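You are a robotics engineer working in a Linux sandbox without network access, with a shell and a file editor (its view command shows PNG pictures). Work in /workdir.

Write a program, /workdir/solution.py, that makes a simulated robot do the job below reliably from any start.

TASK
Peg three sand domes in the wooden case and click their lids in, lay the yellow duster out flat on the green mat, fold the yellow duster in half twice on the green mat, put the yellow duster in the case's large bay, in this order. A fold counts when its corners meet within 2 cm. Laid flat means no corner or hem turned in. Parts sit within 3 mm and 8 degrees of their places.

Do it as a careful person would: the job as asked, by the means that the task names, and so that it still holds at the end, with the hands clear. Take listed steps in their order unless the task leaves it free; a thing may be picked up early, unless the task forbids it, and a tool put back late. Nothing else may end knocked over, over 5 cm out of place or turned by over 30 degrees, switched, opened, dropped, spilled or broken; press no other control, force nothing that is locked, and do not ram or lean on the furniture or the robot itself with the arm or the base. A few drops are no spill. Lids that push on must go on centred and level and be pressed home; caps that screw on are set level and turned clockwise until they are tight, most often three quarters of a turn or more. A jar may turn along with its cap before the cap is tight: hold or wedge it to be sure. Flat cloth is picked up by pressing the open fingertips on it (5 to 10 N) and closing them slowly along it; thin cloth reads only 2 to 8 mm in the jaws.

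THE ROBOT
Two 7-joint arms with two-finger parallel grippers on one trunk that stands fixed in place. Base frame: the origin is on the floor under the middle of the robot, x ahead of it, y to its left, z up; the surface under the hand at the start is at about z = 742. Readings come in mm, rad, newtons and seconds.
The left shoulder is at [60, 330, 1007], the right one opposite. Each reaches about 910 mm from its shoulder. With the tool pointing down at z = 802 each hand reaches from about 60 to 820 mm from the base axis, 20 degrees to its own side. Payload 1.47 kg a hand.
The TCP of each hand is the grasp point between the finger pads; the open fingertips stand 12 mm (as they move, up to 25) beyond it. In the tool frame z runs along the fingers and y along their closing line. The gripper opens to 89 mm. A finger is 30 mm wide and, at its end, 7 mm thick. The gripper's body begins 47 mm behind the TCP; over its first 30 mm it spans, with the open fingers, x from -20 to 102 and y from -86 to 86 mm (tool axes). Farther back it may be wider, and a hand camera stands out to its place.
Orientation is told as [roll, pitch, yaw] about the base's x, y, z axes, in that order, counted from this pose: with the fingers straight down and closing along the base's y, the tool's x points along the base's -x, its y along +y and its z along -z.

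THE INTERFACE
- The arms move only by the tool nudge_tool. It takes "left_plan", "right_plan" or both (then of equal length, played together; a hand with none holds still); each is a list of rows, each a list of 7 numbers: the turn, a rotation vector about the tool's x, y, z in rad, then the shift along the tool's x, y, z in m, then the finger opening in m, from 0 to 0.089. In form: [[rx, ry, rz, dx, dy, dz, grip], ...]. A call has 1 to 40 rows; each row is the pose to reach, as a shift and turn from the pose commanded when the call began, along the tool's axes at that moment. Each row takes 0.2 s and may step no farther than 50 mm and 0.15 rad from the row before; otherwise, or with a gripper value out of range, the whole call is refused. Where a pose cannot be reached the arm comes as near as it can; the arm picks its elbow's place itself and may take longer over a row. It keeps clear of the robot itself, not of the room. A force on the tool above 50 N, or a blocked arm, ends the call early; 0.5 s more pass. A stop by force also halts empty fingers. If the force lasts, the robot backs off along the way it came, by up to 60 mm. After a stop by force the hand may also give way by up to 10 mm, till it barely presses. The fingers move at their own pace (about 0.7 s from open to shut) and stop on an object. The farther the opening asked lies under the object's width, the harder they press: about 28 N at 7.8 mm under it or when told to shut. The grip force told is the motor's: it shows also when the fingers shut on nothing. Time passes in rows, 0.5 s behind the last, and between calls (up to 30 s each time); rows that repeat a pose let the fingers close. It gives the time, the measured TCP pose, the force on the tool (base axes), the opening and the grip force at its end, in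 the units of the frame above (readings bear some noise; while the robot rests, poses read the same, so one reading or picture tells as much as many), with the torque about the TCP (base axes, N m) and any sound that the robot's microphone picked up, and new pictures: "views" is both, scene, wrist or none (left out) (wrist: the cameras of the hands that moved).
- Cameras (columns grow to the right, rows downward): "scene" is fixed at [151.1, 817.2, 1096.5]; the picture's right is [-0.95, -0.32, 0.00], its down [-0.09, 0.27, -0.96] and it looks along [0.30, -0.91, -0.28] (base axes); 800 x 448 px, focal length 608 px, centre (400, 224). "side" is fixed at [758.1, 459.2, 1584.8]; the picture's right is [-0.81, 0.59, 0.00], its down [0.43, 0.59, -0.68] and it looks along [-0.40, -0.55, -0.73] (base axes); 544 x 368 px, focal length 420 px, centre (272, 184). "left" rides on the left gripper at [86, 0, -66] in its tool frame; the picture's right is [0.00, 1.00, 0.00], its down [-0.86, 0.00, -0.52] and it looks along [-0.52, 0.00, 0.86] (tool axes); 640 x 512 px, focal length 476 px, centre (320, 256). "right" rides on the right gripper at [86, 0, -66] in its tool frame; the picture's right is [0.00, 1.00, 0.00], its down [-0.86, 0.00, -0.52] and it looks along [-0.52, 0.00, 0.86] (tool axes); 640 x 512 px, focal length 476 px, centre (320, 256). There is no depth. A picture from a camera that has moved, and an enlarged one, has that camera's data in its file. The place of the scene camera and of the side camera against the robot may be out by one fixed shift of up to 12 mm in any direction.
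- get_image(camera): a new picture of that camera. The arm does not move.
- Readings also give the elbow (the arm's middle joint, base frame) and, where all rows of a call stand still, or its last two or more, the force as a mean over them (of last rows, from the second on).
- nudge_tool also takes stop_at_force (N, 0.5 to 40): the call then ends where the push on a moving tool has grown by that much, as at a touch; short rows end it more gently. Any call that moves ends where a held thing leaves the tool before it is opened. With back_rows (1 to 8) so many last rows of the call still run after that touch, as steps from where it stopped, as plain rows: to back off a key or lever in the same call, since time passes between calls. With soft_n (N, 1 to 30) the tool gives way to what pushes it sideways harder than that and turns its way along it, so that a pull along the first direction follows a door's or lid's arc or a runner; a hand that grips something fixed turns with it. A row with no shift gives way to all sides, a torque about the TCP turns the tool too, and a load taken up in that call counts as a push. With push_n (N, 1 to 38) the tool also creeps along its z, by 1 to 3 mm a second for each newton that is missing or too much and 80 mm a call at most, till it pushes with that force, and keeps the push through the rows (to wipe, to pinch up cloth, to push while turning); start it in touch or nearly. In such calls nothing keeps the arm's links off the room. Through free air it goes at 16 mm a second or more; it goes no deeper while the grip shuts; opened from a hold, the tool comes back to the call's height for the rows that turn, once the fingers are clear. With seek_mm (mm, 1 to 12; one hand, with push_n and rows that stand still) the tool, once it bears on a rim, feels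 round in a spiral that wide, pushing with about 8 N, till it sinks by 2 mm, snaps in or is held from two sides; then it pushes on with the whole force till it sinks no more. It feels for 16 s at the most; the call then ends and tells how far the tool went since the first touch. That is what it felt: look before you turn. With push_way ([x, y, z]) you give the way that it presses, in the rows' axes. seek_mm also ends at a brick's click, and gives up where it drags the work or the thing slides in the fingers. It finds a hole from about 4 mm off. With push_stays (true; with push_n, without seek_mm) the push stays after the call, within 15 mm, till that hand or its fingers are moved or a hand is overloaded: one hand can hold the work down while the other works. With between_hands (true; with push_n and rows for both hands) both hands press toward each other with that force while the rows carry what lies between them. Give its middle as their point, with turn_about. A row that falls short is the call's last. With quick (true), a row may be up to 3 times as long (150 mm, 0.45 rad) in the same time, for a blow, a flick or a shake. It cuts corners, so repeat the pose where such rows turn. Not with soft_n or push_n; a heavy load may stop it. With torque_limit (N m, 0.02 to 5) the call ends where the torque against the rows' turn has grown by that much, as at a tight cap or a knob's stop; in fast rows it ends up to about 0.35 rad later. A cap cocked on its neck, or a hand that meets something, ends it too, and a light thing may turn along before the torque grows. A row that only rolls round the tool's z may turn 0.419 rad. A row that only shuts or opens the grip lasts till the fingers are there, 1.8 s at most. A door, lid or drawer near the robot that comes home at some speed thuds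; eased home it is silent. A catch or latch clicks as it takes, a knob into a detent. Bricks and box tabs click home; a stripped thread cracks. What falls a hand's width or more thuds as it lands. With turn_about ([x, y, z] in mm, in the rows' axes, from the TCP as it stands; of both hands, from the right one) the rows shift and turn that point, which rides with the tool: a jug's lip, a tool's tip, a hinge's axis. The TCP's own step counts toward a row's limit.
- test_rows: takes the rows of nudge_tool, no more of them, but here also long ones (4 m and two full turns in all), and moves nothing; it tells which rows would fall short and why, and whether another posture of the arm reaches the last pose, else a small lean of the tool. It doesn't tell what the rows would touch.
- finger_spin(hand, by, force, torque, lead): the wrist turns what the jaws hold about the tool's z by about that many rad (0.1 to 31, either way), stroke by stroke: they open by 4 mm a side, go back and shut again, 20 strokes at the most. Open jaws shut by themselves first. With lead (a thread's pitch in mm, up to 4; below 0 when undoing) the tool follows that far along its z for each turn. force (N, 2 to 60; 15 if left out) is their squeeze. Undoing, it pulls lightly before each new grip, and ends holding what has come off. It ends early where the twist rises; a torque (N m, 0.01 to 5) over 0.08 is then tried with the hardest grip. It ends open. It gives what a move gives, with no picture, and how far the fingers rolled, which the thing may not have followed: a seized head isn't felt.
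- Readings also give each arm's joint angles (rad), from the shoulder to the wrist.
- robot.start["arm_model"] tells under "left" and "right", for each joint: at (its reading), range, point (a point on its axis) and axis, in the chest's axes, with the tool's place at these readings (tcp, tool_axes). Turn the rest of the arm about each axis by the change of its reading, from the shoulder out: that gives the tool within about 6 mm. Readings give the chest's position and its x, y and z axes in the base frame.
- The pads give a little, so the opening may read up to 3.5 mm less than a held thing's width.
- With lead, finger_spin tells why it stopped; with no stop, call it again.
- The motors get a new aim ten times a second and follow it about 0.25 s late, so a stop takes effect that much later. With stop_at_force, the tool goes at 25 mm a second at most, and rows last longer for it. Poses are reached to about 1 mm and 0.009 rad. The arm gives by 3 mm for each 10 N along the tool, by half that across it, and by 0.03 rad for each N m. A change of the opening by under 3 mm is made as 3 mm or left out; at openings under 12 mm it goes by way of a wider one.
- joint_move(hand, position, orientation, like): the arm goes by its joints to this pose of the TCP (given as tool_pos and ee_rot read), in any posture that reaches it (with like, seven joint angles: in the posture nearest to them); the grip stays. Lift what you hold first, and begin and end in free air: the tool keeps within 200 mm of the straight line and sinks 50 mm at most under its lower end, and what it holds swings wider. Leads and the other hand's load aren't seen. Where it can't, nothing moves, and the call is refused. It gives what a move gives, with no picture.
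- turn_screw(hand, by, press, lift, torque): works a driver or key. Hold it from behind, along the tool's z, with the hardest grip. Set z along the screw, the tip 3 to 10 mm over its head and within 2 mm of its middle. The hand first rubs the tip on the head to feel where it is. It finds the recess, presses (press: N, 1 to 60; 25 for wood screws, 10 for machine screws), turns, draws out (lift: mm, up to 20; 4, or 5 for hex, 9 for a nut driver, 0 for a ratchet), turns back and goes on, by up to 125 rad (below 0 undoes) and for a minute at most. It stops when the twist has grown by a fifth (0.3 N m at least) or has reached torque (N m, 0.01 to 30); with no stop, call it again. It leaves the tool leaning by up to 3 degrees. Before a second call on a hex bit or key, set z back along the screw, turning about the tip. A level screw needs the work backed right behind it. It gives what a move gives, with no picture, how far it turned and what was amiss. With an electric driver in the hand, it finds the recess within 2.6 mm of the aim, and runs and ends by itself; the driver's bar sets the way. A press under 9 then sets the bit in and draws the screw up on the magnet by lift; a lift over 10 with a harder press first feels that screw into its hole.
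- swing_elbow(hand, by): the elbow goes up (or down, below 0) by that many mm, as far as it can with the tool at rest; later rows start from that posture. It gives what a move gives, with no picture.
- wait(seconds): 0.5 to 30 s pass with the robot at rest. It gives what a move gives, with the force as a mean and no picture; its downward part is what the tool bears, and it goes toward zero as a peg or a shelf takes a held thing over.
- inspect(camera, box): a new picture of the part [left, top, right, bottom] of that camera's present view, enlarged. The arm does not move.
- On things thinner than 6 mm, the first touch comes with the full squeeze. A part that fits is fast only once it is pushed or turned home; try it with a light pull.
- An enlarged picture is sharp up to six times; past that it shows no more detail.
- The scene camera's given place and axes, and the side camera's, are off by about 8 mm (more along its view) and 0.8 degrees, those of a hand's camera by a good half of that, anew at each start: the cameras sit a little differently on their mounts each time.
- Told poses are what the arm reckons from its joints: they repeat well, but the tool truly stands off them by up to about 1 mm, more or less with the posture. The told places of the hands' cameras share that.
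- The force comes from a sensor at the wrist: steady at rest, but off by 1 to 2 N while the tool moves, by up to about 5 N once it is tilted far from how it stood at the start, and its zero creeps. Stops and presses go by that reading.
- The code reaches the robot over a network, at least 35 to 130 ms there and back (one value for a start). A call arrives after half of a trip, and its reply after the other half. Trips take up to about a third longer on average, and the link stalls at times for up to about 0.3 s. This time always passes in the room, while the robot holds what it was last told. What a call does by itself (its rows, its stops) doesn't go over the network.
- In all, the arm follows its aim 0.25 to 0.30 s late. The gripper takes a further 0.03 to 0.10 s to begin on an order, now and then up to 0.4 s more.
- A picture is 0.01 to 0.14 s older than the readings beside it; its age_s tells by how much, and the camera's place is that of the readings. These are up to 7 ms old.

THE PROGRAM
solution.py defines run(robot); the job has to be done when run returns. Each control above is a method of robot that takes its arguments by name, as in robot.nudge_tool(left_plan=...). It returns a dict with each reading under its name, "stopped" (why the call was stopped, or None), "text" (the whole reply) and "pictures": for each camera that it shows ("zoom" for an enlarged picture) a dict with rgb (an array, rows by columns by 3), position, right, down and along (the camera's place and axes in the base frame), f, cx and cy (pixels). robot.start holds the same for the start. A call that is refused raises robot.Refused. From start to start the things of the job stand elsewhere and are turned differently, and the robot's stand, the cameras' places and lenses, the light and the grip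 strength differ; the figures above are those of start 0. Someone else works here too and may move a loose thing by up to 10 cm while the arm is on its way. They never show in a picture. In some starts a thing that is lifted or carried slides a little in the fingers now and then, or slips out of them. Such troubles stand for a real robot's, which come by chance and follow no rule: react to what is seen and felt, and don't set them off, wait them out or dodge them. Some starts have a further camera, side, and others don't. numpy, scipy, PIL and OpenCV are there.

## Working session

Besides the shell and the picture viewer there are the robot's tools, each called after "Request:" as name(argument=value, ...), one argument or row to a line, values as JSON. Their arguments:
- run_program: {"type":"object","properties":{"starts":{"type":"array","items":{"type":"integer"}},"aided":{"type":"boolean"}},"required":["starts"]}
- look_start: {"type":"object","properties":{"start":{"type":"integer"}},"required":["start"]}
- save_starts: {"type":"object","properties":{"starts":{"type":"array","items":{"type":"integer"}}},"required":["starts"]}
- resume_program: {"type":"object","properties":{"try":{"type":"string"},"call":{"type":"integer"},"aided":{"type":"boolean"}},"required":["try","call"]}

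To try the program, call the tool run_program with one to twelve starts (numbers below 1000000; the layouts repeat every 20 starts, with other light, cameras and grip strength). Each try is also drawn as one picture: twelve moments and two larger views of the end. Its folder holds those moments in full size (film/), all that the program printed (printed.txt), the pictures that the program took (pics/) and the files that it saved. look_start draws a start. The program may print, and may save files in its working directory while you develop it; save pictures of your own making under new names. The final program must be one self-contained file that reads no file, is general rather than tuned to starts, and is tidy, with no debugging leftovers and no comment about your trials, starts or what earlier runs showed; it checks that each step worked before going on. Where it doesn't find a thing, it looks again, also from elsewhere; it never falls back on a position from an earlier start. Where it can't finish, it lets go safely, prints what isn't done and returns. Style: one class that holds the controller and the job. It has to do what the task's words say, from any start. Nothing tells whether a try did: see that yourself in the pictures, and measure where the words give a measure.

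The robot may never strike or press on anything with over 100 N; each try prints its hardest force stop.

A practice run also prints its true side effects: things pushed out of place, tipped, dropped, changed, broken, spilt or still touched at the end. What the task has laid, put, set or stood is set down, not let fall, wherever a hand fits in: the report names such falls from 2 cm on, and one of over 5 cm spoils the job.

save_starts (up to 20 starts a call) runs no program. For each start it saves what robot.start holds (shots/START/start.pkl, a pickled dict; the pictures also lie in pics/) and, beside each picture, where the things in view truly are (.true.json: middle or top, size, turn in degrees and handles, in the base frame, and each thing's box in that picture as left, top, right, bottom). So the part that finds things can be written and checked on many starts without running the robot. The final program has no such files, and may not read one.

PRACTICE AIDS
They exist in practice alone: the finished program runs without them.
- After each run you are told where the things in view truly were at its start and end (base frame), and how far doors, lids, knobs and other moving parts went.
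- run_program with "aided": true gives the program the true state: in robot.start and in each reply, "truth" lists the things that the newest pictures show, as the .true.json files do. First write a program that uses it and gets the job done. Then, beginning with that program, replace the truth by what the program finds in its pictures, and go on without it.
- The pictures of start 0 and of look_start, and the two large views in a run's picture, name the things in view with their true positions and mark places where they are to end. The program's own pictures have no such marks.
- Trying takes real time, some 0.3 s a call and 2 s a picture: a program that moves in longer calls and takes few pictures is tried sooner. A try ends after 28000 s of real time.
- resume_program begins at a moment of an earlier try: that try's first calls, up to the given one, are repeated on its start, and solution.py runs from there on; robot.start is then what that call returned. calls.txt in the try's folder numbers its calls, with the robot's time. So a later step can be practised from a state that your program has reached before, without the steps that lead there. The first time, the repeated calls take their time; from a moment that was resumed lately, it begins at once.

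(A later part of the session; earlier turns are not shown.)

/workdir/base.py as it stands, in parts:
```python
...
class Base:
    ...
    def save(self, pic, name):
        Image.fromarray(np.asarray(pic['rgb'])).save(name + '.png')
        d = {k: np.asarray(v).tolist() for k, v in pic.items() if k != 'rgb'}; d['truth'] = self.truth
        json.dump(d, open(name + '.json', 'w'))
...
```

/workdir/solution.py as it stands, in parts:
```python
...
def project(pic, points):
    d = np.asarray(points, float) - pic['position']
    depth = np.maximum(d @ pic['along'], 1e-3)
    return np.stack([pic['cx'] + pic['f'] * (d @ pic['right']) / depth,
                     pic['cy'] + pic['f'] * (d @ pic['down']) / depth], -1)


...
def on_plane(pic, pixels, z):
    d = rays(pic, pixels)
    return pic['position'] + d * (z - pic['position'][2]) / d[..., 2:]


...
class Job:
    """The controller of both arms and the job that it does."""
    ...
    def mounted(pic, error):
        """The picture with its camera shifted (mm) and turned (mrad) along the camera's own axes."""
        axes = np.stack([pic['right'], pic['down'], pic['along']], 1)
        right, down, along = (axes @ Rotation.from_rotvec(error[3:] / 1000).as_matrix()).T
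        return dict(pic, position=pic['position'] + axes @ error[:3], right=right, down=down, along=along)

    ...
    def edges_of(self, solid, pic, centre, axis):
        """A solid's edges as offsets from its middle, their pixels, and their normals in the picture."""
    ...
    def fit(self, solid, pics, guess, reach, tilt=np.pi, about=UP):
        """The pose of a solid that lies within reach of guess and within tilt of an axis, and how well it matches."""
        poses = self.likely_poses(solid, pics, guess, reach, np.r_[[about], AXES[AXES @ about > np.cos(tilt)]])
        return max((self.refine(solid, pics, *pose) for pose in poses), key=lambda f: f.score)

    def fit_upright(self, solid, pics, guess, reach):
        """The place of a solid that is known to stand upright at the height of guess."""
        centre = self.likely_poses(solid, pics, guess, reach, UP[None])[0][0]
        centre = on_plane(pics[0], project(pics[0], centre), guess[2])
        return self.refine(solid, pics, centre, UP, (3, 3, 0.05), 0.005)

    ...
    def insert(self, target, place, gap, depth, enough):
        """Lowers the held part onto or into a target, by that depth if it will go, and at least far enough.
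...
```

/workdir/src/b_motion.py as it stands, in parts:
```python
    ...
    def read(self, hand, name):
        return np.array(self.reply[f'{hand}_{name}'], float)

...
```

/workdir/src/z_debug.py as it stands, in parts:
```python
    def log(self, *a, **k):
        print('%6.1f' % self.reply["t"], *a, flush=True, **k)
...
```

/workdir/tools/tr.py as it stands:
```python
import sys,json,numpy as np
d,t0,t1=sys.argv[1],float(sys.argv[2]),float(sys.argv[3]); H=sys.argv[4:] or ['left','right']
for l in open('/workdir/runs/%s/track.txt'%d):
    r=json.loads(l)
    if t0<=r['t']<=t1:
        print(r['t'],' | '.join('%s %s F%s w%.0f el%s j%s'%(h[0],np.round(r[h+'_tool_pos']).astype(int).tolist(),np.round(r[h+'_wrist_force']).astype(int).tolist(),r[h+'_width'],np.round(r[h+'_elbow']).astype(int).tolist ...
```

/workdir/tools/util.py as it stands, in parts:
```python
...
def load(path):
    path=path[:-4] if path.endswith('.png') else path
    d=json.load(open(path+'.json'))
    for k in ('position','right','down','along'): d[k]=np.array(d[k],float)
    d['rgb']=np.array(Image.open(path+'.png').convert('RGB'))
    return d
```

```bash
cd /workdir; d=runs/058_start146; awk '($1>466 && $1<504) || ($1>1440 && $1<1466) || ($1>1505 && $1<1530)' $d/log.txt | cut -c1-130; python3 tools/tr.py 058_start146 486 496 left | cut -c1-120
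```

```text
 469.5 top lid [574.3 174.3 750. ] tilt 0.2 az -2.06 match 0.94 score 111 true [573.0, 171.0, 748.0] 0
 472.7 both lid [574.5 174.1 749.8] tilt 0.2 az -1.43 match 0.71 score 184 true [573.0, 171.0, 748.0] 0
 472.7 grasp yaw -3.43 pitch 0.00 0.00 off 0.0 depth 3.7 gap 3.0 cost 0.0 [4 4 4 4 4]
 481.3 gripped [-0.1  0.2 -0. ] l [574.4, 174.3, 769.9] o[-3.43, -0.0, 0.0] F[0.5, -0.1, 0.2] w14.4 ff20.1
 487.1 held [-0.1 -0.1 -0. ] lid [329.4 -67.1 817.9] tilt 3.8 az 0.67 match 0.24 score -2 
 487.1 slid lid [328.8 -65.7 820.5] tilt 0.4 az 0.01 match 0.62 score 61 
 487.1 target [-2.3 -2.6  0. ] dome [327.1 -69.2 766. ] tilt 0.1 az 2.59 match 0.54 score 54 
 488.6 held [ 0.2  0.1 -0.1] lid [328.1 -69.1 817.2] tilt 0.4 az 0.20 match 0.64 score 63 
 488.6 slid lid [328.3 -69.1 817.4] tilt 0.3 az 0.87 match 0.64 score 64 
 488.6 target [0.1 0.1 0. ] dome [327.2 -69.  766. ] tilt 0.1 az 2.35 match 0.51 score 49 
 490.1   line [ 0.56  0.39 12.  ]
 491.1   line [-0.04 -0.71  8.1 ]
 492.2   line [ 0.06 -0.31  5.8 ]
 493.2   line [0.46 0.19 3.2 ]
 494.6 in [0.5 0.2 3.1] l [328.0, -70.2, 812.2] o[-3.13, -0.0, -0.01] F[0.1, 0.0, 0.9] w14.4 ff19.6
 497.2 held [ 0.  -0.1 -0. ] lid [327.2 -68.9 816.4] tilt 0.7 az 2.54 match 0.63 score 62 
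 497.2 slid lid [327.3 -68.9 816.4] tilt 0.7 az 2.56 match 0.63 score 62 
 497.2 target [ 0.1 -0.1  0. ] dome [327.3 -69.1 766. ] tilt 0.1 az 2.51 match 0.53 score 53 
 498.6   line [-0.32  0.49 12.02]
 499.7   line [-0.22  0.29  8.12]
 500.8   line [-0.22  0.39  4.72]
 501.8   line [0.08 0.29 3.32]
 503.0 in [-0.   0.4  3. ] l [327.7, -70.3, 812.1] o[-3.14, 0.0, 0.0] F[-0.1, 0.1, 0.6] w14.4 ff19.0
1442.0 top lid [374.1 313.8 749.1] tilt 0.9 az 1.00 match 0.92 score 125 true [374.0, 312.0, 748.0] 0
1444.8 both lid [374.2 313.6 748.6] tilt 0.3 az 0.62 match 0.75 score 208 true [374.0, 312.0, 748.0] 0
1444.8 grasp yaw -3.24 pitch 0.00 0.00 off 0.0 depth 3.7 gap 2.9 cost 0.0 [4 4 4 4 4]
1452.5 gripped [ 0.4  0.4 -0. ] l [374.7, 314.1, 769.9] o[-3.24, -0.0, -0.0] F[0.0, 0.1, 0.3] w14.0 ff19.2
1458.6 held [-0.1 -0.  -0. ] lid [327.4 -69.4 816.9] tilt 2.1 az 2.66 match 0.30 score 9 
1458.6 slid lid [326.6 -68.  817.2] tilt 0.5 az 1.99 match 0.64 score 63 
1458.6 target [0.4 1.4 0. ] dome [327.8 -68.  766. ] tilt 0.1 az 1.69 match 0.66 score 77 
1460.1   line [-0.47  0.21 11.6 ]
1461.1   line [0.43 0.11 7.6 ]
1462.2   line [0.33 0.21 5.4 ]
1463.2   line [0.03 0.11 2.7 ]
1465.0 in [ 0.  -0.1 -1.7] l [329.1, -69.7, 809.8] o[-3.14, 0.0, 0.01] F[0.4, 0.3, 0.7] w14.0 ff19.4
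1508.2 gripped [-0.3  0.2  0.1] l [473.5, 171.6, 778.0] o[-3.53, -0.01, -0.0] F[0.0, -0.4, 0.5] w14.4 ff14.7
1513.0 held [-0.2 -0.2 -0.2] lid [328.4   1.2 816.7] tilt 0.9 az 0.70 match 0.29 score 6 
1513.0 slid lid [328.7   2.8 817.5] tilt 0.2 az 0.98 match 0.67 score 68 
1513.0 target [-1.2 -1.3  0. ] dome [ 3.272e+02 -1.000e-01  7.660e+02] tilt 0.2 az 1.91 match 0.65 score 76 
1514.4 held [-0.  -0.  -0.1] lid [ 3.279e+02 -3.000e-01  8.165e+02] tilt 0.2 az 1.31 match 0.66 score 67 
1514.4 slid lid [ 3.279e+02 -3.000e-01  8.165e+02] tilt 0.2 az 1.29 match 0.66 score 67 
1514.4 target [ 0. -0.  0.] dome [ 3.272e+02 -1.000e-01  7.660e+02] tilt 0.2 az 1.92 match 0.64 score 73 
1515.8   line [ 0.12  0.29 12.09]
1516.9   line [0.02 0.49 7.99]
1518.0   line [-0.48 -0.41  4.89]
1519.0   line [0.22 0.69 2.89]
1520.4 in [ 0.4 -0.7  1.3] l [327.4, -2.7, 812.3] o[-3.14, -0.01, 0.0] F[0.6, -0.1, 0.3] w14.4 ff15.4
1522.9 held [ 0.   0.3 -0. ] lid [3.277e+02 3.000e-01 8.168e+02] tilt 0.4 az -0.94 match 0.68 score 70 
1522.9 slid lid [3.278e+02 2.000e-01 8.168e+02] tilt 0.4 az -0.96 match 0.68 score 69 
1522.9 target [-0.1  0.1  0. ] dome [327.1  -0.  766. ] tilt 0.2 az 2.00 match 0.65 score 75 
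1524.3   line [-0.1  -0.05 12.1 ]
1525.4   line [-0.4   0.35  7.6 ]
1526.5   line [-0.    0.35  5.1 ]
1527.5   line [0.2  0.05 3.  ]
1529.0 in [ 0.4  0.5 -1.4] l [327.2, -1.1, 809.6] o[-3.14, -0.0, 0.01] F[1.1, 0.4, 2.4] w14.4 ff15.5
487.1 l [330, -67, 839] F[0, 0, 0] w14 el[-40, 114, 1186] j[2.2, 0.9, -1.4, 2.1, 1.0, 1.2, 0.3] []
488.6 l [328, -70, 836] F[0, 0, 0] w14 el[-39, 112, 1184] j[2.2, 0.9, -1.4, 2.1, 1.0, 1.2, 0.3] []
490.1 l [328, -70, 821] F[0, 0, 0] w14 el[-38, 108, 1180] j[2.2, 0.9, -1.4, 2.1, 1.0, 1.1, 0.3] []
491.1 l [328, -71, 817] F[0, 0, 0] w14 el[-38, 107, 1179] j[2.2, 0.9, -1.4, 2.1, 1.0, 1.1, 0.3] []
492.2 l [328, -71, 815] F[0, 0, 0] w14 el[-37, 107, 1178] j[2.2, 0.9, -1.4, 2.1, 1.1, 1.1, 0.3] []
493.2 l [328, -70, 812] F[0, 0, 0] w14 el[-37, 106, 1178] j[2.2, 0.9, -1.4, 2.1, 1.1, 1.1, 0.3] []
494.6 l [328, -70, 812] F[0, 0, 1] w14 el[-36, 106, 1178] j[2.2, 0.9, -1.4, 2.1, 1.1, 1.1, 0.3] ["stopped in row 4 (left
495.7 l [328, -70, 827] F[0, 0, 0] w14 el[-37, 112, 1184] j[2.2, 0.9, -1.4, 2.1, 1.0, 1.1, 0.3] []
```

```bash
cd /workdir; cat src/c_fit.py; cat tools/ins.py | head -30; python3 tools/ins.py '054*' 2>&1 | tail -40
```

```text
    # ------------------------------------------------------------------ fitting turned things to pictures

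    @staticmethod
    def outline(solid, slant):
        """The edges of an upright solid that show from (sin slant, 0, cos slant): points and their tangents."""
        key = round(slant / 0.04)
        if key not in solid.outlines:
            eye = np.array([np.sin(key * 0.04), 0, np.cos(key * 0.04)])
            turn = np.linspace(0, 2 * np.pi, 181)
            out = np.outer(np.cos(turn), np.cross([0, 1, 0], eye)) + np.outer(np.sin(turn), [0, 1, 0])
            loops = [np.c_[r * heading(turn).T, np.full(len(turn), z)] for r, z in solid.rings]
            for part in solid.parts:
                r, z = part[np.argmax(np.c_[norm(out[:, :2]), out[:, 2]] @ part.T, 1)].T
                loops.append(np.c_[r[:, None] * unit(out[:, :2]), z])
            points = tangents = np.zeros((0, 3))
            for loop in loops:
                run = np.r_[0, np.cumsum(norm(np.diff(loop, axis=0)))]
                marks = np.linspace(0, run[-1], int(run[-1] / solid.step), endpoint=False)
                here, ahead, behind = (np.stack([np.interp(marks + d, run, c, period=run[-1]) for c in loop.T], 1)
                                       for d in (0, 0.3, -0.3))
                ray = here[:, None] + np.linspace(0.3, 2.5 * solid.radius, 70)[:, None] * eye
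                hidden = sum((norm(ray[..., :2]) < np.interp(ray[..., 2], p[:, 1], p[:, 0], 0, 0) - 0.1).any(1) for p in solid.parts)
                fresh = (hidden == 0) & (cdist(here, points).min(1, initial=99) > 0.55 * solid.step)
                points, tangents = np.r_[points, here[fresh]], np.r_[tangents, unit(ahead - behind)[fresh]]
            solid.outlines[key] = points, tangents
        return solid.outlines[key]

    def edges_of(self, solid, pic, centre, axis):
        """A solid's edges as offsets from its middle, their pixels, and their normals in the picture."""
        eye = unit(pic['position'] - centre)
        side = unit(np.cross(axis, eye + 1e-5))
        frame = np.stack([np.cross(side, axis), side, axis])
        points, tangents = (v @ frame for v in self.outline(solid, np.arccos(np.clip(eye @ axis, -1, 1))))
        pixels = project(pic, centre + points)
        return points, pixels, unit(project(pic, centre + points + 0.1 * tangents) - pixels) @ [[0, 1], [-1, 0]]

    def likely_poses(self, solid, pics, guess, reach, axes):
        """Tries the solid along all these axes and at every shift within reach; gives the best few (middle, axis)."""
        scores, sights = 0, []
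        for pic in pics:
            cell = 0.4 * solid.step
            size, half = pic['f'] * cell / norm(guess - pic['position']), int(reach / cell)
            small = cv2.resize(np.sqrt(pic['rgb'].astype(np.float32)), None, None, 1 / size, 1 / size, cv2.INTER_AREA)
            dx, dy = (cv2.Sobel(small, -1, *d) / 8 for d in ((1, 0), (0, 1)))
            slopes = np.stack([norm(dx * np.cos(a) + dy * np.sin(a)) for a in np.arange(8) * np.pi / 8])
            sharp = np.maximum(slopes - 0.7 * np.roll(slopes, 4, 0), 0)
            pad = half + int(1.5 * solid.radius / cell) + 3
            marks = np.pad(sharp / (sharp + 0.35) - 0.3, ((0, 0), (pad, pad), (pad, pad)))
            windows = np.lib.stride_tricks.sliding_window_view(marks, (2 * half + 1,) * 2, (1, 2))
            best, pixels = [], []
            for axis in axes:
                _, uv, normals = self.edges_of(solid, pic, guess, axis)
                u, v = np.clip(np.round((uv + 0.5) / size - 0.5).astype(int) + pad - half, 0, np.array(windows.shape[2:0:-1]) - 1).T
                votes = windows[np.round(bearing(normals) * 8 / np.pi).astype(int) % 8, v, u].sum(0)
                best.append(votes.max())
                pixels.append((np.array(np.unravel_index(votes.argmax(), votes.shape))[::-1] - half) * size)
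            scores = scores + np.array(best)
            sights.append(unit(rays(pic, project(pic, guess) + np.array(pixels))))
        found = []
        for k in np.argsort(-scores):
            if len(found) < 5 and all(axes[k] @ axis < 0.96 for _, axis in found):
                across = [np.eye(3) - np.outer(s[k], s[k]) for s in sights]
                centre = np.linalg.solve(sum(across) + 1e-3 * np.eye(3), sum(a @ p['position'] for a, p in zip(across, pics)) + 1e-3 * guess)
                found.append((centre, axes[k]))
        return found

    def refine(self, solid, pics, centre, axis, give=5.0, tilt_give=0.3):
        """Draws a solid's pose onto the pictures' edges, from a pose that is right within give (mm) and tilt_give.
        Each camera may stand a little off its told place."""
        first, first_axis, slips = centre, axis, np.zeros((len(pics), 3))
        for reach in solid.step * np.array([1.2, 1.0, 0.7, 0.5, 0.35, 0.25, 0.2, 0.2]):
            weights = 1 / np.r_[np.broadcast_to(give, 3), [tilt_give] * 3, [0.25] * slips.size]
            rows = [np.c_[np.diag(weights), weights * np.r_[first - centre, np.cross(axis, first_axis), -slips.ravel()]],
                    np.r_[0, 0, 0, 100 * axis, np.zeros(slips.size + 1)][None]]
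            matches = []
            for k, pic in enumerate(pics):
                points, pixels, normals = self.edges_of(solid, pic, centre + slips[k], axis)
                scale = pic['f'] / ((centre - pic['position']) @ pic['along'])
                off, weight = self.nearest_edges(pic, pixels, normals, reach * scale, max(1.0, 0.07 * scale))
                across = normals[:, :1] * pic['right'] + normals[:, 1:] * pic['down']
                across = across - pic['along'] * (across * rays(pic, pixels)).sum(1, keepdims=True)
                rows.append(np.c_[across, np.cross(points, across), np.kron(np.eye(len(pics))[k], across), off / scale]
                            * np.sqrt(weight)[:, None] / (2 * reach))
                matches.append(weight)
            rows = np.concatenate(rows)
            move = np.linalg.lstsq(rows[:, :-1], rows[:, -1], rcond=None)[0]
            centre, axis, slips = centre + move[:3], Rotation.from_rotvec(move[3:6]).apply(axis), slips + move[6:].reshape(-1, 3)
        return SimpleNamespace(solid=solid, centre=centre, axis=axis, tilt=np.arccos(np.clip(axis[2], -1, 1)), slips=slips,
                               match=min(m.mean() for m in matches), score=sum((m - 0.25).sum() for m in matches))

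    @staticmethod
    def nearest_edges(pic, pixels, normals, reach, gap):
        """How far along its normal each pixel's nearest edge lies, and how much (0 to 1) that edge is to be trusted."""
        if 'soft' not in pic:
            pic['soft'] = cv2.GaussianBlur(np.sqrt(pic['rgb'].astype(np.float32)), (0, 0), 1.0)
        steps = np.linspace(-2, 2, 33) * reach
        ahead, behind = (cv2.remap(pic['soft'], (pixels[:, None] + normals[:, None] * (steps[:, None] + d)).astype(np.float32),
                                   None, cv2.INTER_LINEAR, borderMode=cv2.BORDER_REPLICATE) for d in (gap, -gap))
        jump = norm(ahead - behind)
        peak = (jump[:, 1:-1] >= np.maximum(jump[:, :-2], jump[:, 2:])) * jump[:, 1:-1]
        merit = peak ** 2 / (peak ** 2 + 0.6 ** 2) * np.exp(-(steps[1:-1] / reach) ** 2)
        return steps[1 + merit.argmax(1)], merit.max(1)

    def fit(self, solid, pics, guess, reach, tilt=np.pi, about=UP):
        """The pose of a solid that lies within reach of guess and within tilt of an axis, and how well it matches."""
        poses = self.likely_poses(solid, pics, guess, reach, np.r_[[about], AXES[AXES @ about > np.cos(tilt)]])
        return max((self.refine(solid, pics, *pose) for pose in poses), key=lambda f: f.score)

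    def fit_upright(self, solid, pics, guess, reach):
        """The place of a solid that is known to stand upright at the height of guess."""
        centre = self.likely_poses(solid, pics, guess, reach, UP[None])[0][0]
        centre = on_plane(pics[0], project(pics[0], centre), guess[2])
        return self.refine(solid, pics, centre, UP, (3, 3, 0.05), 0.005)
import re,sys,glob,numpy as np
num=lambda s:np.array([float(v) for v in re.findall(r'-?\d+\.?\d*(?:e[+-]\d+)?',s)])
for d in sys.argv[1:]:
    tgt=slid=last=None
    for l in open(d+'/log.txt'):
        m=re.findall(r'\[([^\]]*)\]',l)
        w=l.split()
        if len(w)<2: continue
        if w[1]=='gripped': print(d[-3:],'gripped',m[0],w[-2])
        if w[1]=='target': tgt=num(m[1]); kind=l.split(']')[1].split()[0]
        if w[1]=='line': last=num(m[0])
        if w[1]=='in' and w[2][0]=='[':
            o=num(m[0]); p=num(m[1])
            print('  ',w[0],kind,'tool-target',np.round(p[:2]-tgt[:2],1),'aim',np.round(p[:2]-o[:2]-tgt[:2],1),'z',p[2],o[2],'line',last[:2])
Traceback (most recent call last):
  File "/workdir/tools/ins.py", line 5, in <module>
    for l in open(d+'/log.txt'):
             ~~~~^^^^^^^^^^^^^^
FileNotFoundError: [Errno 2] No such file or directory: '054*/log.txt'
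```

```bash
cd /workdir; d=runs/058_start146; python3 tools/tr.py 058_start146 1458 1461 left | cut -c1-120;python3 tools/tr.py 058_start146 408 409 left | cut -c1-120; awk '($2>496 && $2<498) || ($2>1458 && $2<1459.5) || ($2>328 && $2<329)' $d/calls.txt; ls $d/pics | head -5; ls $d/pics | wc -l; cat tools/util.py | head -40
```

```text
1458.6 l [328, -70, 838] F[0, 0, 0] w14 el[150, 253, 1280] j[0.5, 0.2, 0.5, 2.2, -0.2, 0.8, 1.1] []
1460.1 l [329, -69, 823] F[0, 0, 0] w14 el[159, 247, 1275] j[0.5, 0.3, 0.5, 2.2, -0.2, 0.7, 1.1] []
408.5 l [328, -70, 837] F[0, 0, 0] w14 el[78, 203, 1276] j[1.7, 0.3, -0.8, 2.2, 0.3, 0.8, 0.8] []
225 328.4 s nudge_tool
226 328.5 s inspect
227 328.8 s inspect
368 497.2 s nudge_tool
369 497.3 s inspect
370 497.5 s inspect
1192 1458.6 s nudge_tool
1193 1458.8 s inspect
1194 1459.0 s inspect
1005_zoom.json
1005_zoom.png
1006_zoom.json
1006_zoom.png
1014_zoom.json
506
import json, numpy as np, cv2
from PIL import Image
def load(path):
    path=path[:-4] if path.endswith('.png') else path
    d=json.load(open(path+'.json'))
    for k in ('position','right','down','along'): d[k]=np.array(d[k],float)
    d['rgb']=np.array(Image.open(path+'.png').convert('RGB'))
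    return d
```

```bash
cd /workdir; cat > tools/ov.py <<'E'
import sys; sys.path.insert(0,'/workdir'); sys.path.insert(0,'/workdir/tools')
import solution as S, numpy as np, cv2
from util import load
from PIL import Image
J=S.Job.__new__(S.Job)
cal=np.array([-5.4, -0.2, 3.0, 0.8, 7.1, 1.0])
ims=[]
for n in ('227','370','1194'):
    p=load(f'runs/058_start146/pics/{n}_zoom'); p['cx']-=.5; p['cy']-=.5; p['f']=float(p['f'])
    p=J.mounted(p,cal)
    f=J.fit_upright(S.DOME,[p],np.array([327.5,-68,766.]),7)
    g=J.fit(S.DOME,[p],f.centre,5,0.3)
    print(n,f.centre.round(2),round(f.match,2),'| free',g.centre.round(2),g.axis.round(3),round(g.match,2), 'top on plane', S.on_plane(p,S.project(p,g.centre+18*g.axis),784).round(2))
    im=p['rgb'].copy(); im=np.clip(255*(im/255.)**0.6,0,255).astype(np.uint8)
    for u,v in J.edges_of(S.DOME,p,f.centre,S.UP)[1]: cv2.circle(im,(int(round(u)),int(round(v))),1,(0,255,0),-1)
    ims.append(cv2.resize(im,(640,512)))
Image.fromarray(np.concatenate(ims,1)).save('m.png')
E
python3 tools/ov.py
```

```text
Traceback (most recent call last):
  File "/workdir/tools/ov.py", line 9, in <module>
    p=load(f'runs/058_start146/pics/{n}_zoom'); p['cx']-=.5; p['cy']-=.5; p['f']=float(p['f'])
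  File "/workdir/tools/util.py", line 5, in load
    d=json.load(open(path+'.json'))
                ~~~~^^^^^^^^^^^^^^
FileNotFoundError: [Errno 2] No such file or directory: 'runs/058_start146/pics/227_zoom.json'
```

View /workdir/m.png

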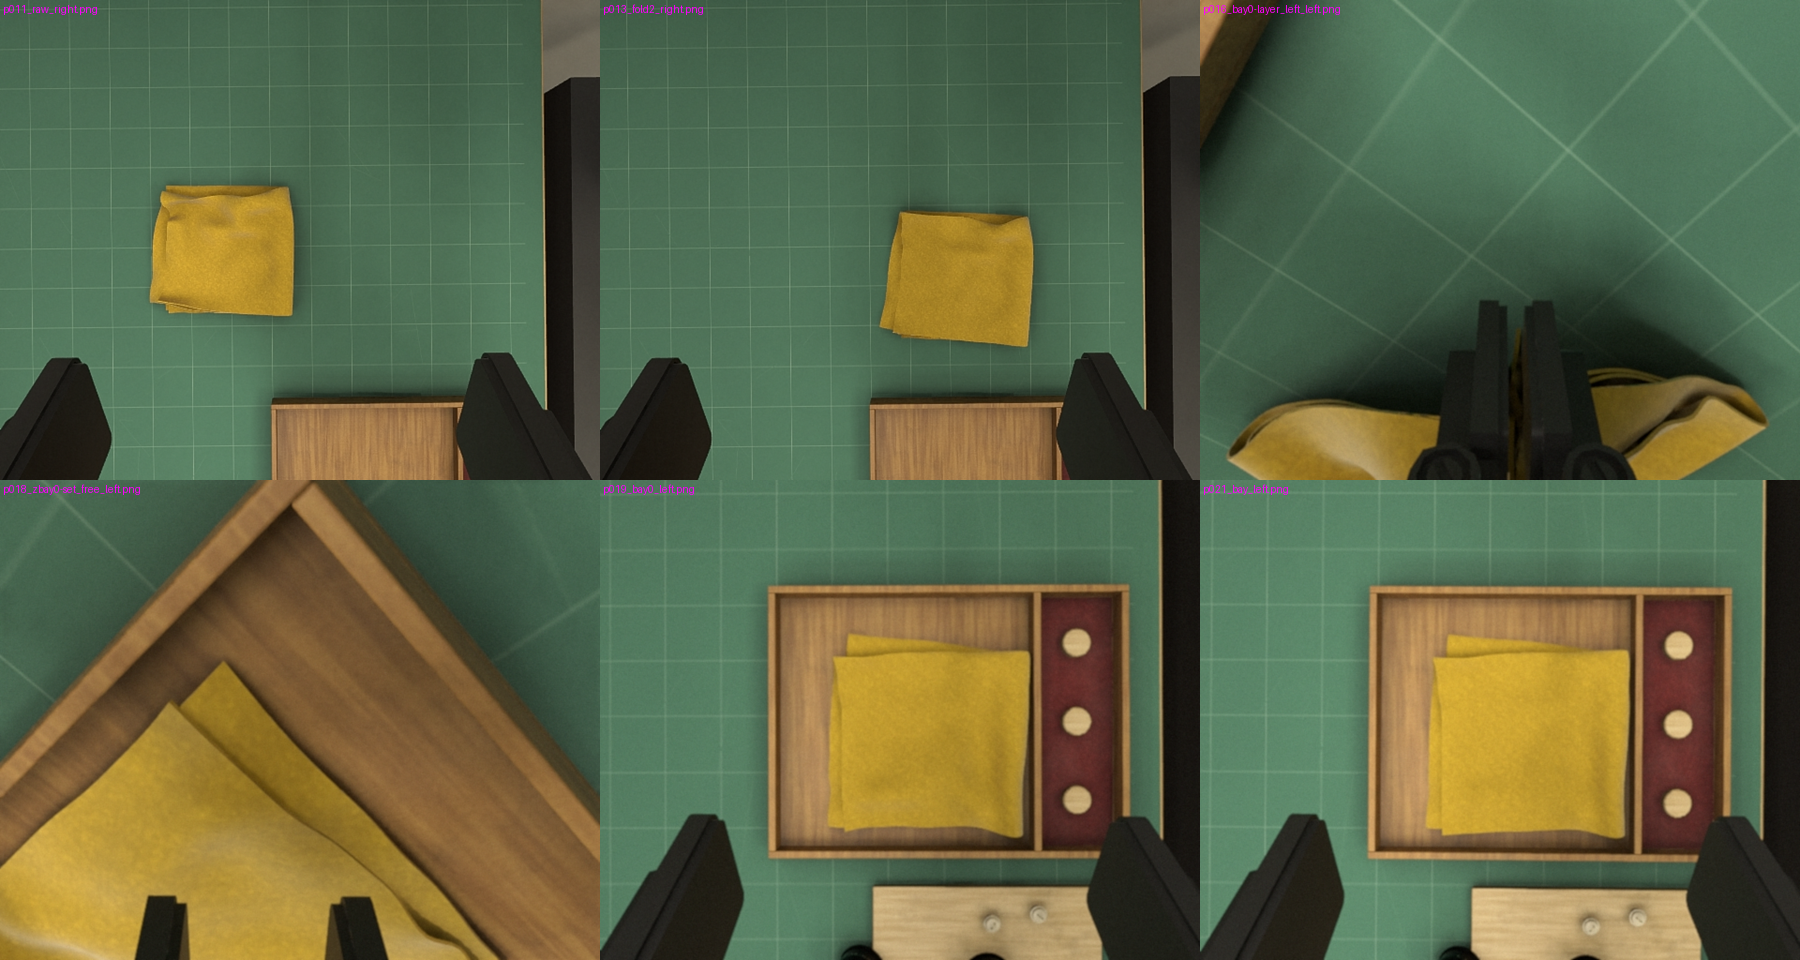

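```bash
cd /workdir; ls runs/058_start146/pics | grep png | sort -n | awk -F_ '$1>215 && $1<235 || $1>360 && $1<375 || $1>1185 && $1<1200' | tr '\n' ' '; ls runs/058_start146/pics | grep png | sort -n | head -20 | tr '\n' ' '; ls runs/058_start146/pics | grep png | sort -n | tail -40 | tr '\n' ' '
```

```text
219_zoom.png 223_left.png 225_left.png 226_zoom.png 228_zoom.png 361_zoom.png 362_zoom.png 370_zoom.png 371_zoom.png 1188_zoom.png 1189_zoom.png 1191_zoom.png 1192_zoom.png 193_left.png 194_right.png 196_zoom.png 204_zoom.png 212_zoom.png 219_zoom.png 223_left.png 225_left.png 226_zoom.png 228_zoom.png 245_left.png 247_left.png 248_zoom.png 251_zoom.png 259_zoom.png 260_zoom.png 262_zoom.png 263_zoom.png 272_zoom.png 273_zoom.png 1148_zoom.png 1156_zoom.png 1157_zoom.png 1174_left.png 1176_left.png 1177_zoom.png 1179_zoom.png 1188_zoom.png 1189_zoom.png 1191_zoom.png 1192_zoom.png 1200_zoom.png 1201_zoom.png 1209_zoom.png 1210_zoom.png 1218_zoom.png 1219_zoom.png 1227_zoom.png 1228_zoom.png 1244_left.png 1246_left.png 1247_zoom.png 1250_zoom.png 1258_zoom.png 1259_zoom.png 1269_zoom.png 1276_zoom.png 1283_zoom.png 1285_left.png 1287_left.png 1288_zoom.png 1290_zoom.png 1298_zoom.png 1299_zoom.png 1301_zoom.png 1302_zoom.png 1311_zoom.png 1312_zoom.png 1322_zoom.png 1329_zoom.png 
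```

```bash
cd /workdir; python3 - <<'E'
import glob,re
ns=sorted(int(re.search(r'(\d+)_zoom',f).group(1)) for f in glob.glob('runs/058_start146/pics/*_zoom.png'))
pairs=[n+1 for n in ns if n+1 in ns]
ts=[l.split()[0] for l in open('runs/058_start146/log.txt') if ' target ' in l]
print(len(pairs),len(ts)); d=dict(zip(ts,pairs)); print(d['328.4'],d['497.2'],d['1458.6'])
s=open('tools/ov.py').read().replace("('227','370','1194')",str((d['328.4'],d['497.2'],d['1458.6'])))
open('tools/ov.py','w').write(s)
E
python3 tools/ov.py
```

```text
87 87
263 414 1259
263 [327.5  -67.33 766.01] 0.6 | free [328.21 -67.3  767.26] [0.001 0.011 1.   ] 0.69 top on plane [327.29 -67.12 784.  ]
414 [327.35 -69.08 766.  ] 0.53 | free [328.44 -68.85 768.98] [-0.     0.013  1.   ] 0.67 top on plane [326.22 -68.74 784.  ]
1259 [327.76 -67.97 766.  ] 0.66 | free [328.04 -67.97 766.51] [0.004 0.009 1.   ] 0.69 top on plane [327.74 -67.83 784.  ]
```

View /workdir/m.png

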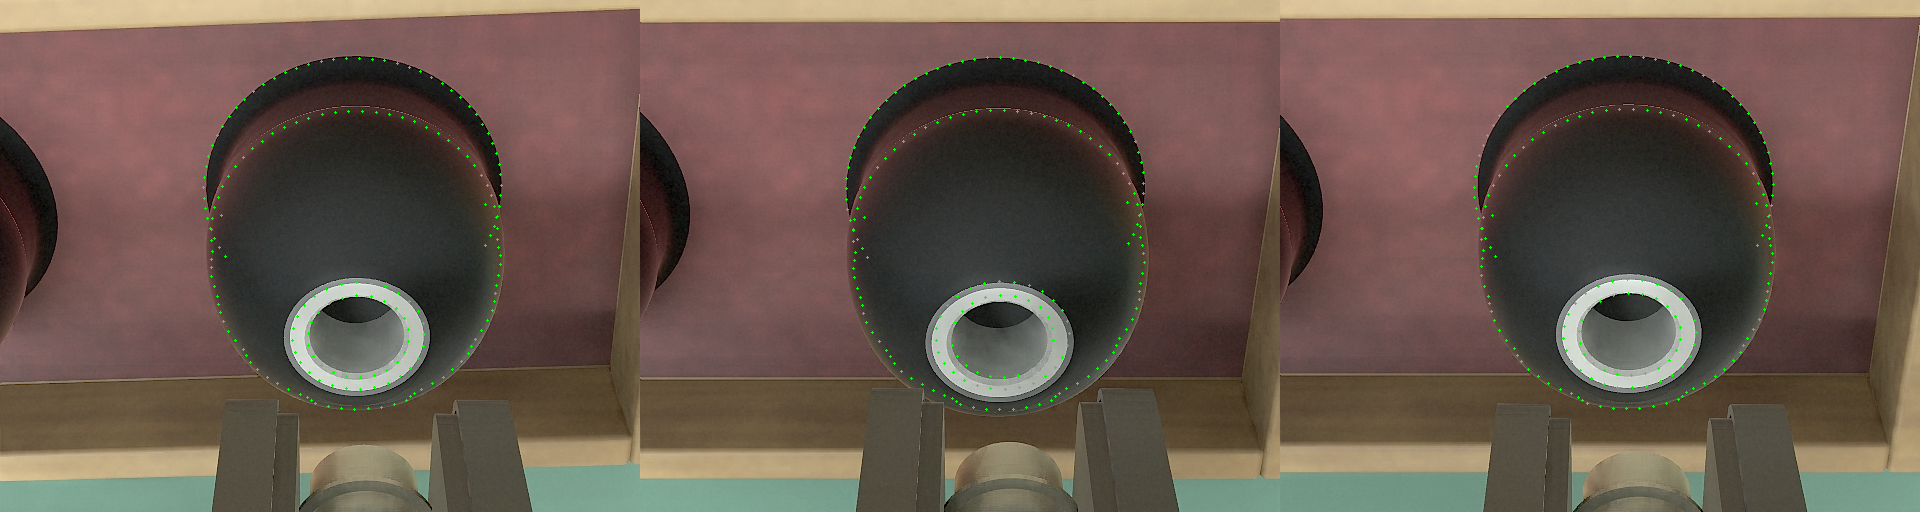

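```bash
cd /workdir; python3 - <<'E'
import sys,json,glob,re; sys.path.insert(0,'tools')
import numpy as np
from scipy.spatial.transform import Rotation as R
T=[json.loads(l) for l in open('runs/058_start146/track.txt')]
D=np.diag([-1.,1,-1])
ns=sorted(int(re.search(r'(\d+)_zoom',f).group(1)) for f in glob.glob('runs/058_start146/pics/*_zoom.png'))
pairs=[n+1 for n in ns if n+1 in ns]
ts=[float(l.split()[0]) for l in open('runs/058_start146/log.txt') if ' target ' in l]
for t,n in list(zip(ts,pairs))[::5]+list(zip(ts,pairs))[-5:]:
    r=min(T,key=lambda r:abs(r['t']-t)); A=R.from_euler('xyz',r['left_ee_rot']).as_matrix()@D
    p=json.load(open(f'runs/058_start146/pics/{n}_zoom.json'))
    print(t,n,np.round((np.array(p['position'])-r['left_tool_pos'])@A,2),np.round(np.array(p['along'])@A,4),np.round(r['left_joint angles'],1), p.get('age_s'), round(p['f']))
print(p.keys())
E
```

```text
326.9 260 [ 86.09  -0.25 -65.86] [-5.180e-01 -6.000e-04  8.554e-01] [ 1.8  0.3 -0.8  2.2  0.3  0.8  0.7] 0.047 1153
362.6 301 [ 85.65  -0.66 -65.8 ] [-5.164e-01  2.000e-04  8.563e-01] [ 1.7  0.3 -0.8  2.2  0.3  0.8  0.7] 0.047 1136
443.6 371 [ 85.76  -0.47 -65.95] [-5.168e-01  5.000e-04  8.561e-01] [ 1.7  0.3 -0.7  2.2  0.2  0.8  0.8] 0.047 1149
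514.0 433 [ 85.5   -0.49 -66.1 ] [-5.167e-01 -3.000e-04  8.561e-01] [ 2.2  0.9 -1.4  2.1  1.   1.1  0.3] 0.033 1136
586.7 496 [ 85.74  -0.74 -66.04] [-5.169e-01  6.000e-04  8.560e-01] [ 2.2  0.8 -1.4  2.1  0.9  1.1  0.4] 0.045 1138
659.2 560 [ 85.77  -0.46 -65.97] [-5.175e-01 -2.000e-04  8.556e-01] [ 2.2  0.8 -1.3  2.1  0.9  1.1  0.4] 0.03 1136
732.6 623 [ 86.07  -0.91 -65.85] [-0.5179  0.0009  0.8554] [ 2.2  0.8 -1.4  2.1  0.9  1.1  0.4] 0.021 1136
810.1 690 [ 85.87  -0.36 -66.17] [-0.5167  0.0011  0.8562] [ 2.2  0.9 -1.4  2.1  1.   1.1  0.3] 0.016 1149
845.2 730 [ 86.16  -0.39 -65.9 ] [-5.173e-01  4.000e-04  8.558e-01] [ 2.2  0.8 -1.4  2.1  0.9  1.1  0.4] 0.024 1132
917.5 793 [ 85.96  -0.38 -65.96] [-5.178e-01  3.000e-04  8.555e-01] [ 2.2  0.9 -1.4  2.1  1.   1.1  0.3] 0.03 1136
989.2 855 [ 85.53  -0.35 -66.18] [-5.173e-01 -5.000e-04  8.559e-01] [ 2.2  0.8 -1.4  2.1  0.9  1.1  0.4] 0.02 1133
1061.6 918 [ 86.03  -0.51 -65.66] [-0.5184  0.0009  0.8552] [ 2.2  0.7 -1.3  2.1  0.8  1.   0.4] 0.033 1153
1132.9 979 [ 85.81  -0.11 -66.32] [-0.5165  0.0015  0.8564] [ 2.2  0.7 -1.3  2.1  0.9  1.   0.4] 0.017 1132
1213.0 1047 [ 85.83  -0.6  -66.03] [-5.177e-01  6.000e-04  8.556e-01] [ 2.2  0.7 -1.3  2.1  0.9  1.   0.4] 0.032 1143
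1248.0 1087 [ 85.97  -0.69 -66.07] [-5.175e-01  7.000e-04  8.557e-01] [ 2.2  0.7 -1.3  2.1  0.8  1.   0.4] 0.04 1132
1320.5 1148 [ 86.03  -0.28 -66.03] [-5.181e-01 -2.000e-04  8.554e-01] [ 2.2  0.7 -1.3  2.1  0.8  1.   0.4] 0.042 1138
1394.2 1210 [ 86.    -0.55 -65.76] [-5.180e-01  4.000e-04  8.553e-01] [ 2.2  0.8 -1.3  2.1  0.9  1.   0.4] 0.039 1136
1514.4 1302 [ 85.77  -0.89 -65.93] [-5.174e-01  6.000e-04  8.557e-01] [ 0.5  0.1  0.4  2.4 -0.   0.7  0.9] 0.018 1143
1411.1 1228 [ 85.9   -0.42 -66.03] [-0.517  -0.0009  0.856 ] [ 2.2  0.7 -1.3  2.1  0.8  1.   0.4] 0.031 1138
1458.6 1259 [ 85.86  -0.57 -65.66] [-5.177e-01  6.000e-04  8.555e-01] [ 0.5  0.2  0.5  2.2 -0.2  0.8  1.1] 0.017 1153
1513.0 1299 [ 85.87  -0.72 -65.93] [-5.174e-01 -4.000e-04  8.558e-01] [ 0.5  0.1  0.4  2.4 -0.   0.7  0.9] 0.033 1149
1514.4 1302 [ 85.77  -0.89 -65.93] [-5.174e-01  6.000e-04  8.557e-01] [ 0.5  0.1  0.4  2.4 -0.   0.7  0.9] 0.018 1143
1522.9 1312 [ 85.77  -0.48 -66.03] [-5.173e-01  5.000e-04  8.558e-01] [ 0.5  0.1  0.4  2.4 -0.1  0.7  0.9] 0.035 1143
dict_keys(['position', 'right', 'down', 'along', 'f', 'cx', 'cy', 'age_s'])
```

```bash
cd /workdir; python3 tools/tr.py 058_start146 464 488 left | cut -c1-120; awk '$1>460 && $1<488' runs/058_start146/log.txt | grep "elbow\|joints"; echo; python3 tools/tr.py 058_start146 1437 1459 left | cut -c1-120
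```

```text
464.6 l [440, 129, 1182] F[0, 0, 0] w89 el[55, 412, 1293] j[1.1, -0.4, -0.7, 1.9, 0.3, 1.4, -1.2] []
469.5 l [570, 211, 871] F[0, 0, 1] w89 el[197, 232, 1252] j[0.9, 0.5, -1.0, 2.0, 1.0, 1.2, -2.2] []
472.7 l [574, 172, 832] F[0, 0, 0] w89 el[176, 152, 1216] j[1.2, 0.7, -1.1, 1.9, 0.7, 1.0, -1.7] []
476.5 l [575, 174, 809] F[0, 0, 0] w22 el[175, 111, 1173] j[1.3, 0.9, -1.2, 1.9, 1.0, 1.1, -0.6] []
477.6 l [574, 174, 801] F[0, 0, 0] w22 el[177, 110, 1171] j[1.3, 0.9, -1.2, 1.9, 1.0, 1.1, -0.6] []
479.7 l [574, 174, 770] F[1, 0, 0] w22 el[185, 107, 1159] j[1.2, 0.9, -1.1, 1.9, 1.0, 1.0, -0.6] []
481.3 l [574, 174, 770] F[0, 0, 0] w14 el[185, 107, 1159] j[1.2, 0.9, -1.1, 1.9, 1.0, 1.0, -0.6] []
482.6 l [574, 174, 784] F[0, 0, 0] w14 el[181, 107, 1163] j[1.3, 0.9, -1.2, 1.9, 1.0, 1.1, -0.6] []
483.8 l [574, 174, 838] F[0, 0, 0] w14 el[168, 119, 1187] j[1.3, 0.9, -1.2, 1.9, 0.9, 1.1, -0.6] []
487.1 l [330, -67, 839] F[0, 0, 0] w14 el[-40, 114, 1186] j[2.2, 0.9, -1.4, 2.1, 1.0, 1.2, 0.3] []

1442.0 l [364, 350, 871] F[0, 0, 1] w89 el[-25, 395, 1285] j[0.3, -0.5, -0.7, 2.8, 0.3, 0.8, -1.9] []
1444.8 l [375, 312, 832] F[0, 0, 0] w89 el[31, 348, 1303] j[0.2, -0.3, -0.2, 2.8, -0.1, 0.7, -1.2] []
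1447.6 l [374, 314, 810] F[0, 0, 0] w22 el[51, 331, 1305] j[0.1, -0.2, -0.0, 2.8, -0.0, 0.6, -0.0] []
1448.6 l [375, 314, 802] F[0, 0, 0] w22 el[60, 331, 1305] j[0.1, -0.2, -0.0, 2.8, -0.0, 0.5, -0.0] []
1450.7 l [375, 314, 770] F[1, 0, 0] w22 el[96, 328, 1302] j[0.1, -0.1, -0.0, 2.8, 0.0, 0.4, -0.0] []
1452.5 l [375, 314, 770] F[0, 0, 0] w14 el[96, 328, 1303] j[0.1, -0.1, -0.0, 2.8, 0.0, 0.4, -0.0] []
1453.6 l [375, 314, 784] F[0, 0, 0] w14 el[79, 330, 1304] j[0.1, -0.1, -0.0, 2.8, 0.0, 0.5, -0.0] []
1455.0 l [374, 314, 838] F[0, 0, 0] w14 el[25, 333, 1303] j[0.1, -0.3, -0.0, 2.8, -0.0, 0.7, -0.0] []
1458.6 l [328, -70, 838] F[0, 0, 0] w14 el[150, 253, 1280] j[0.5, 0.2, 0.5, 2.2, -0.2, 0.8, 1.1] []
```

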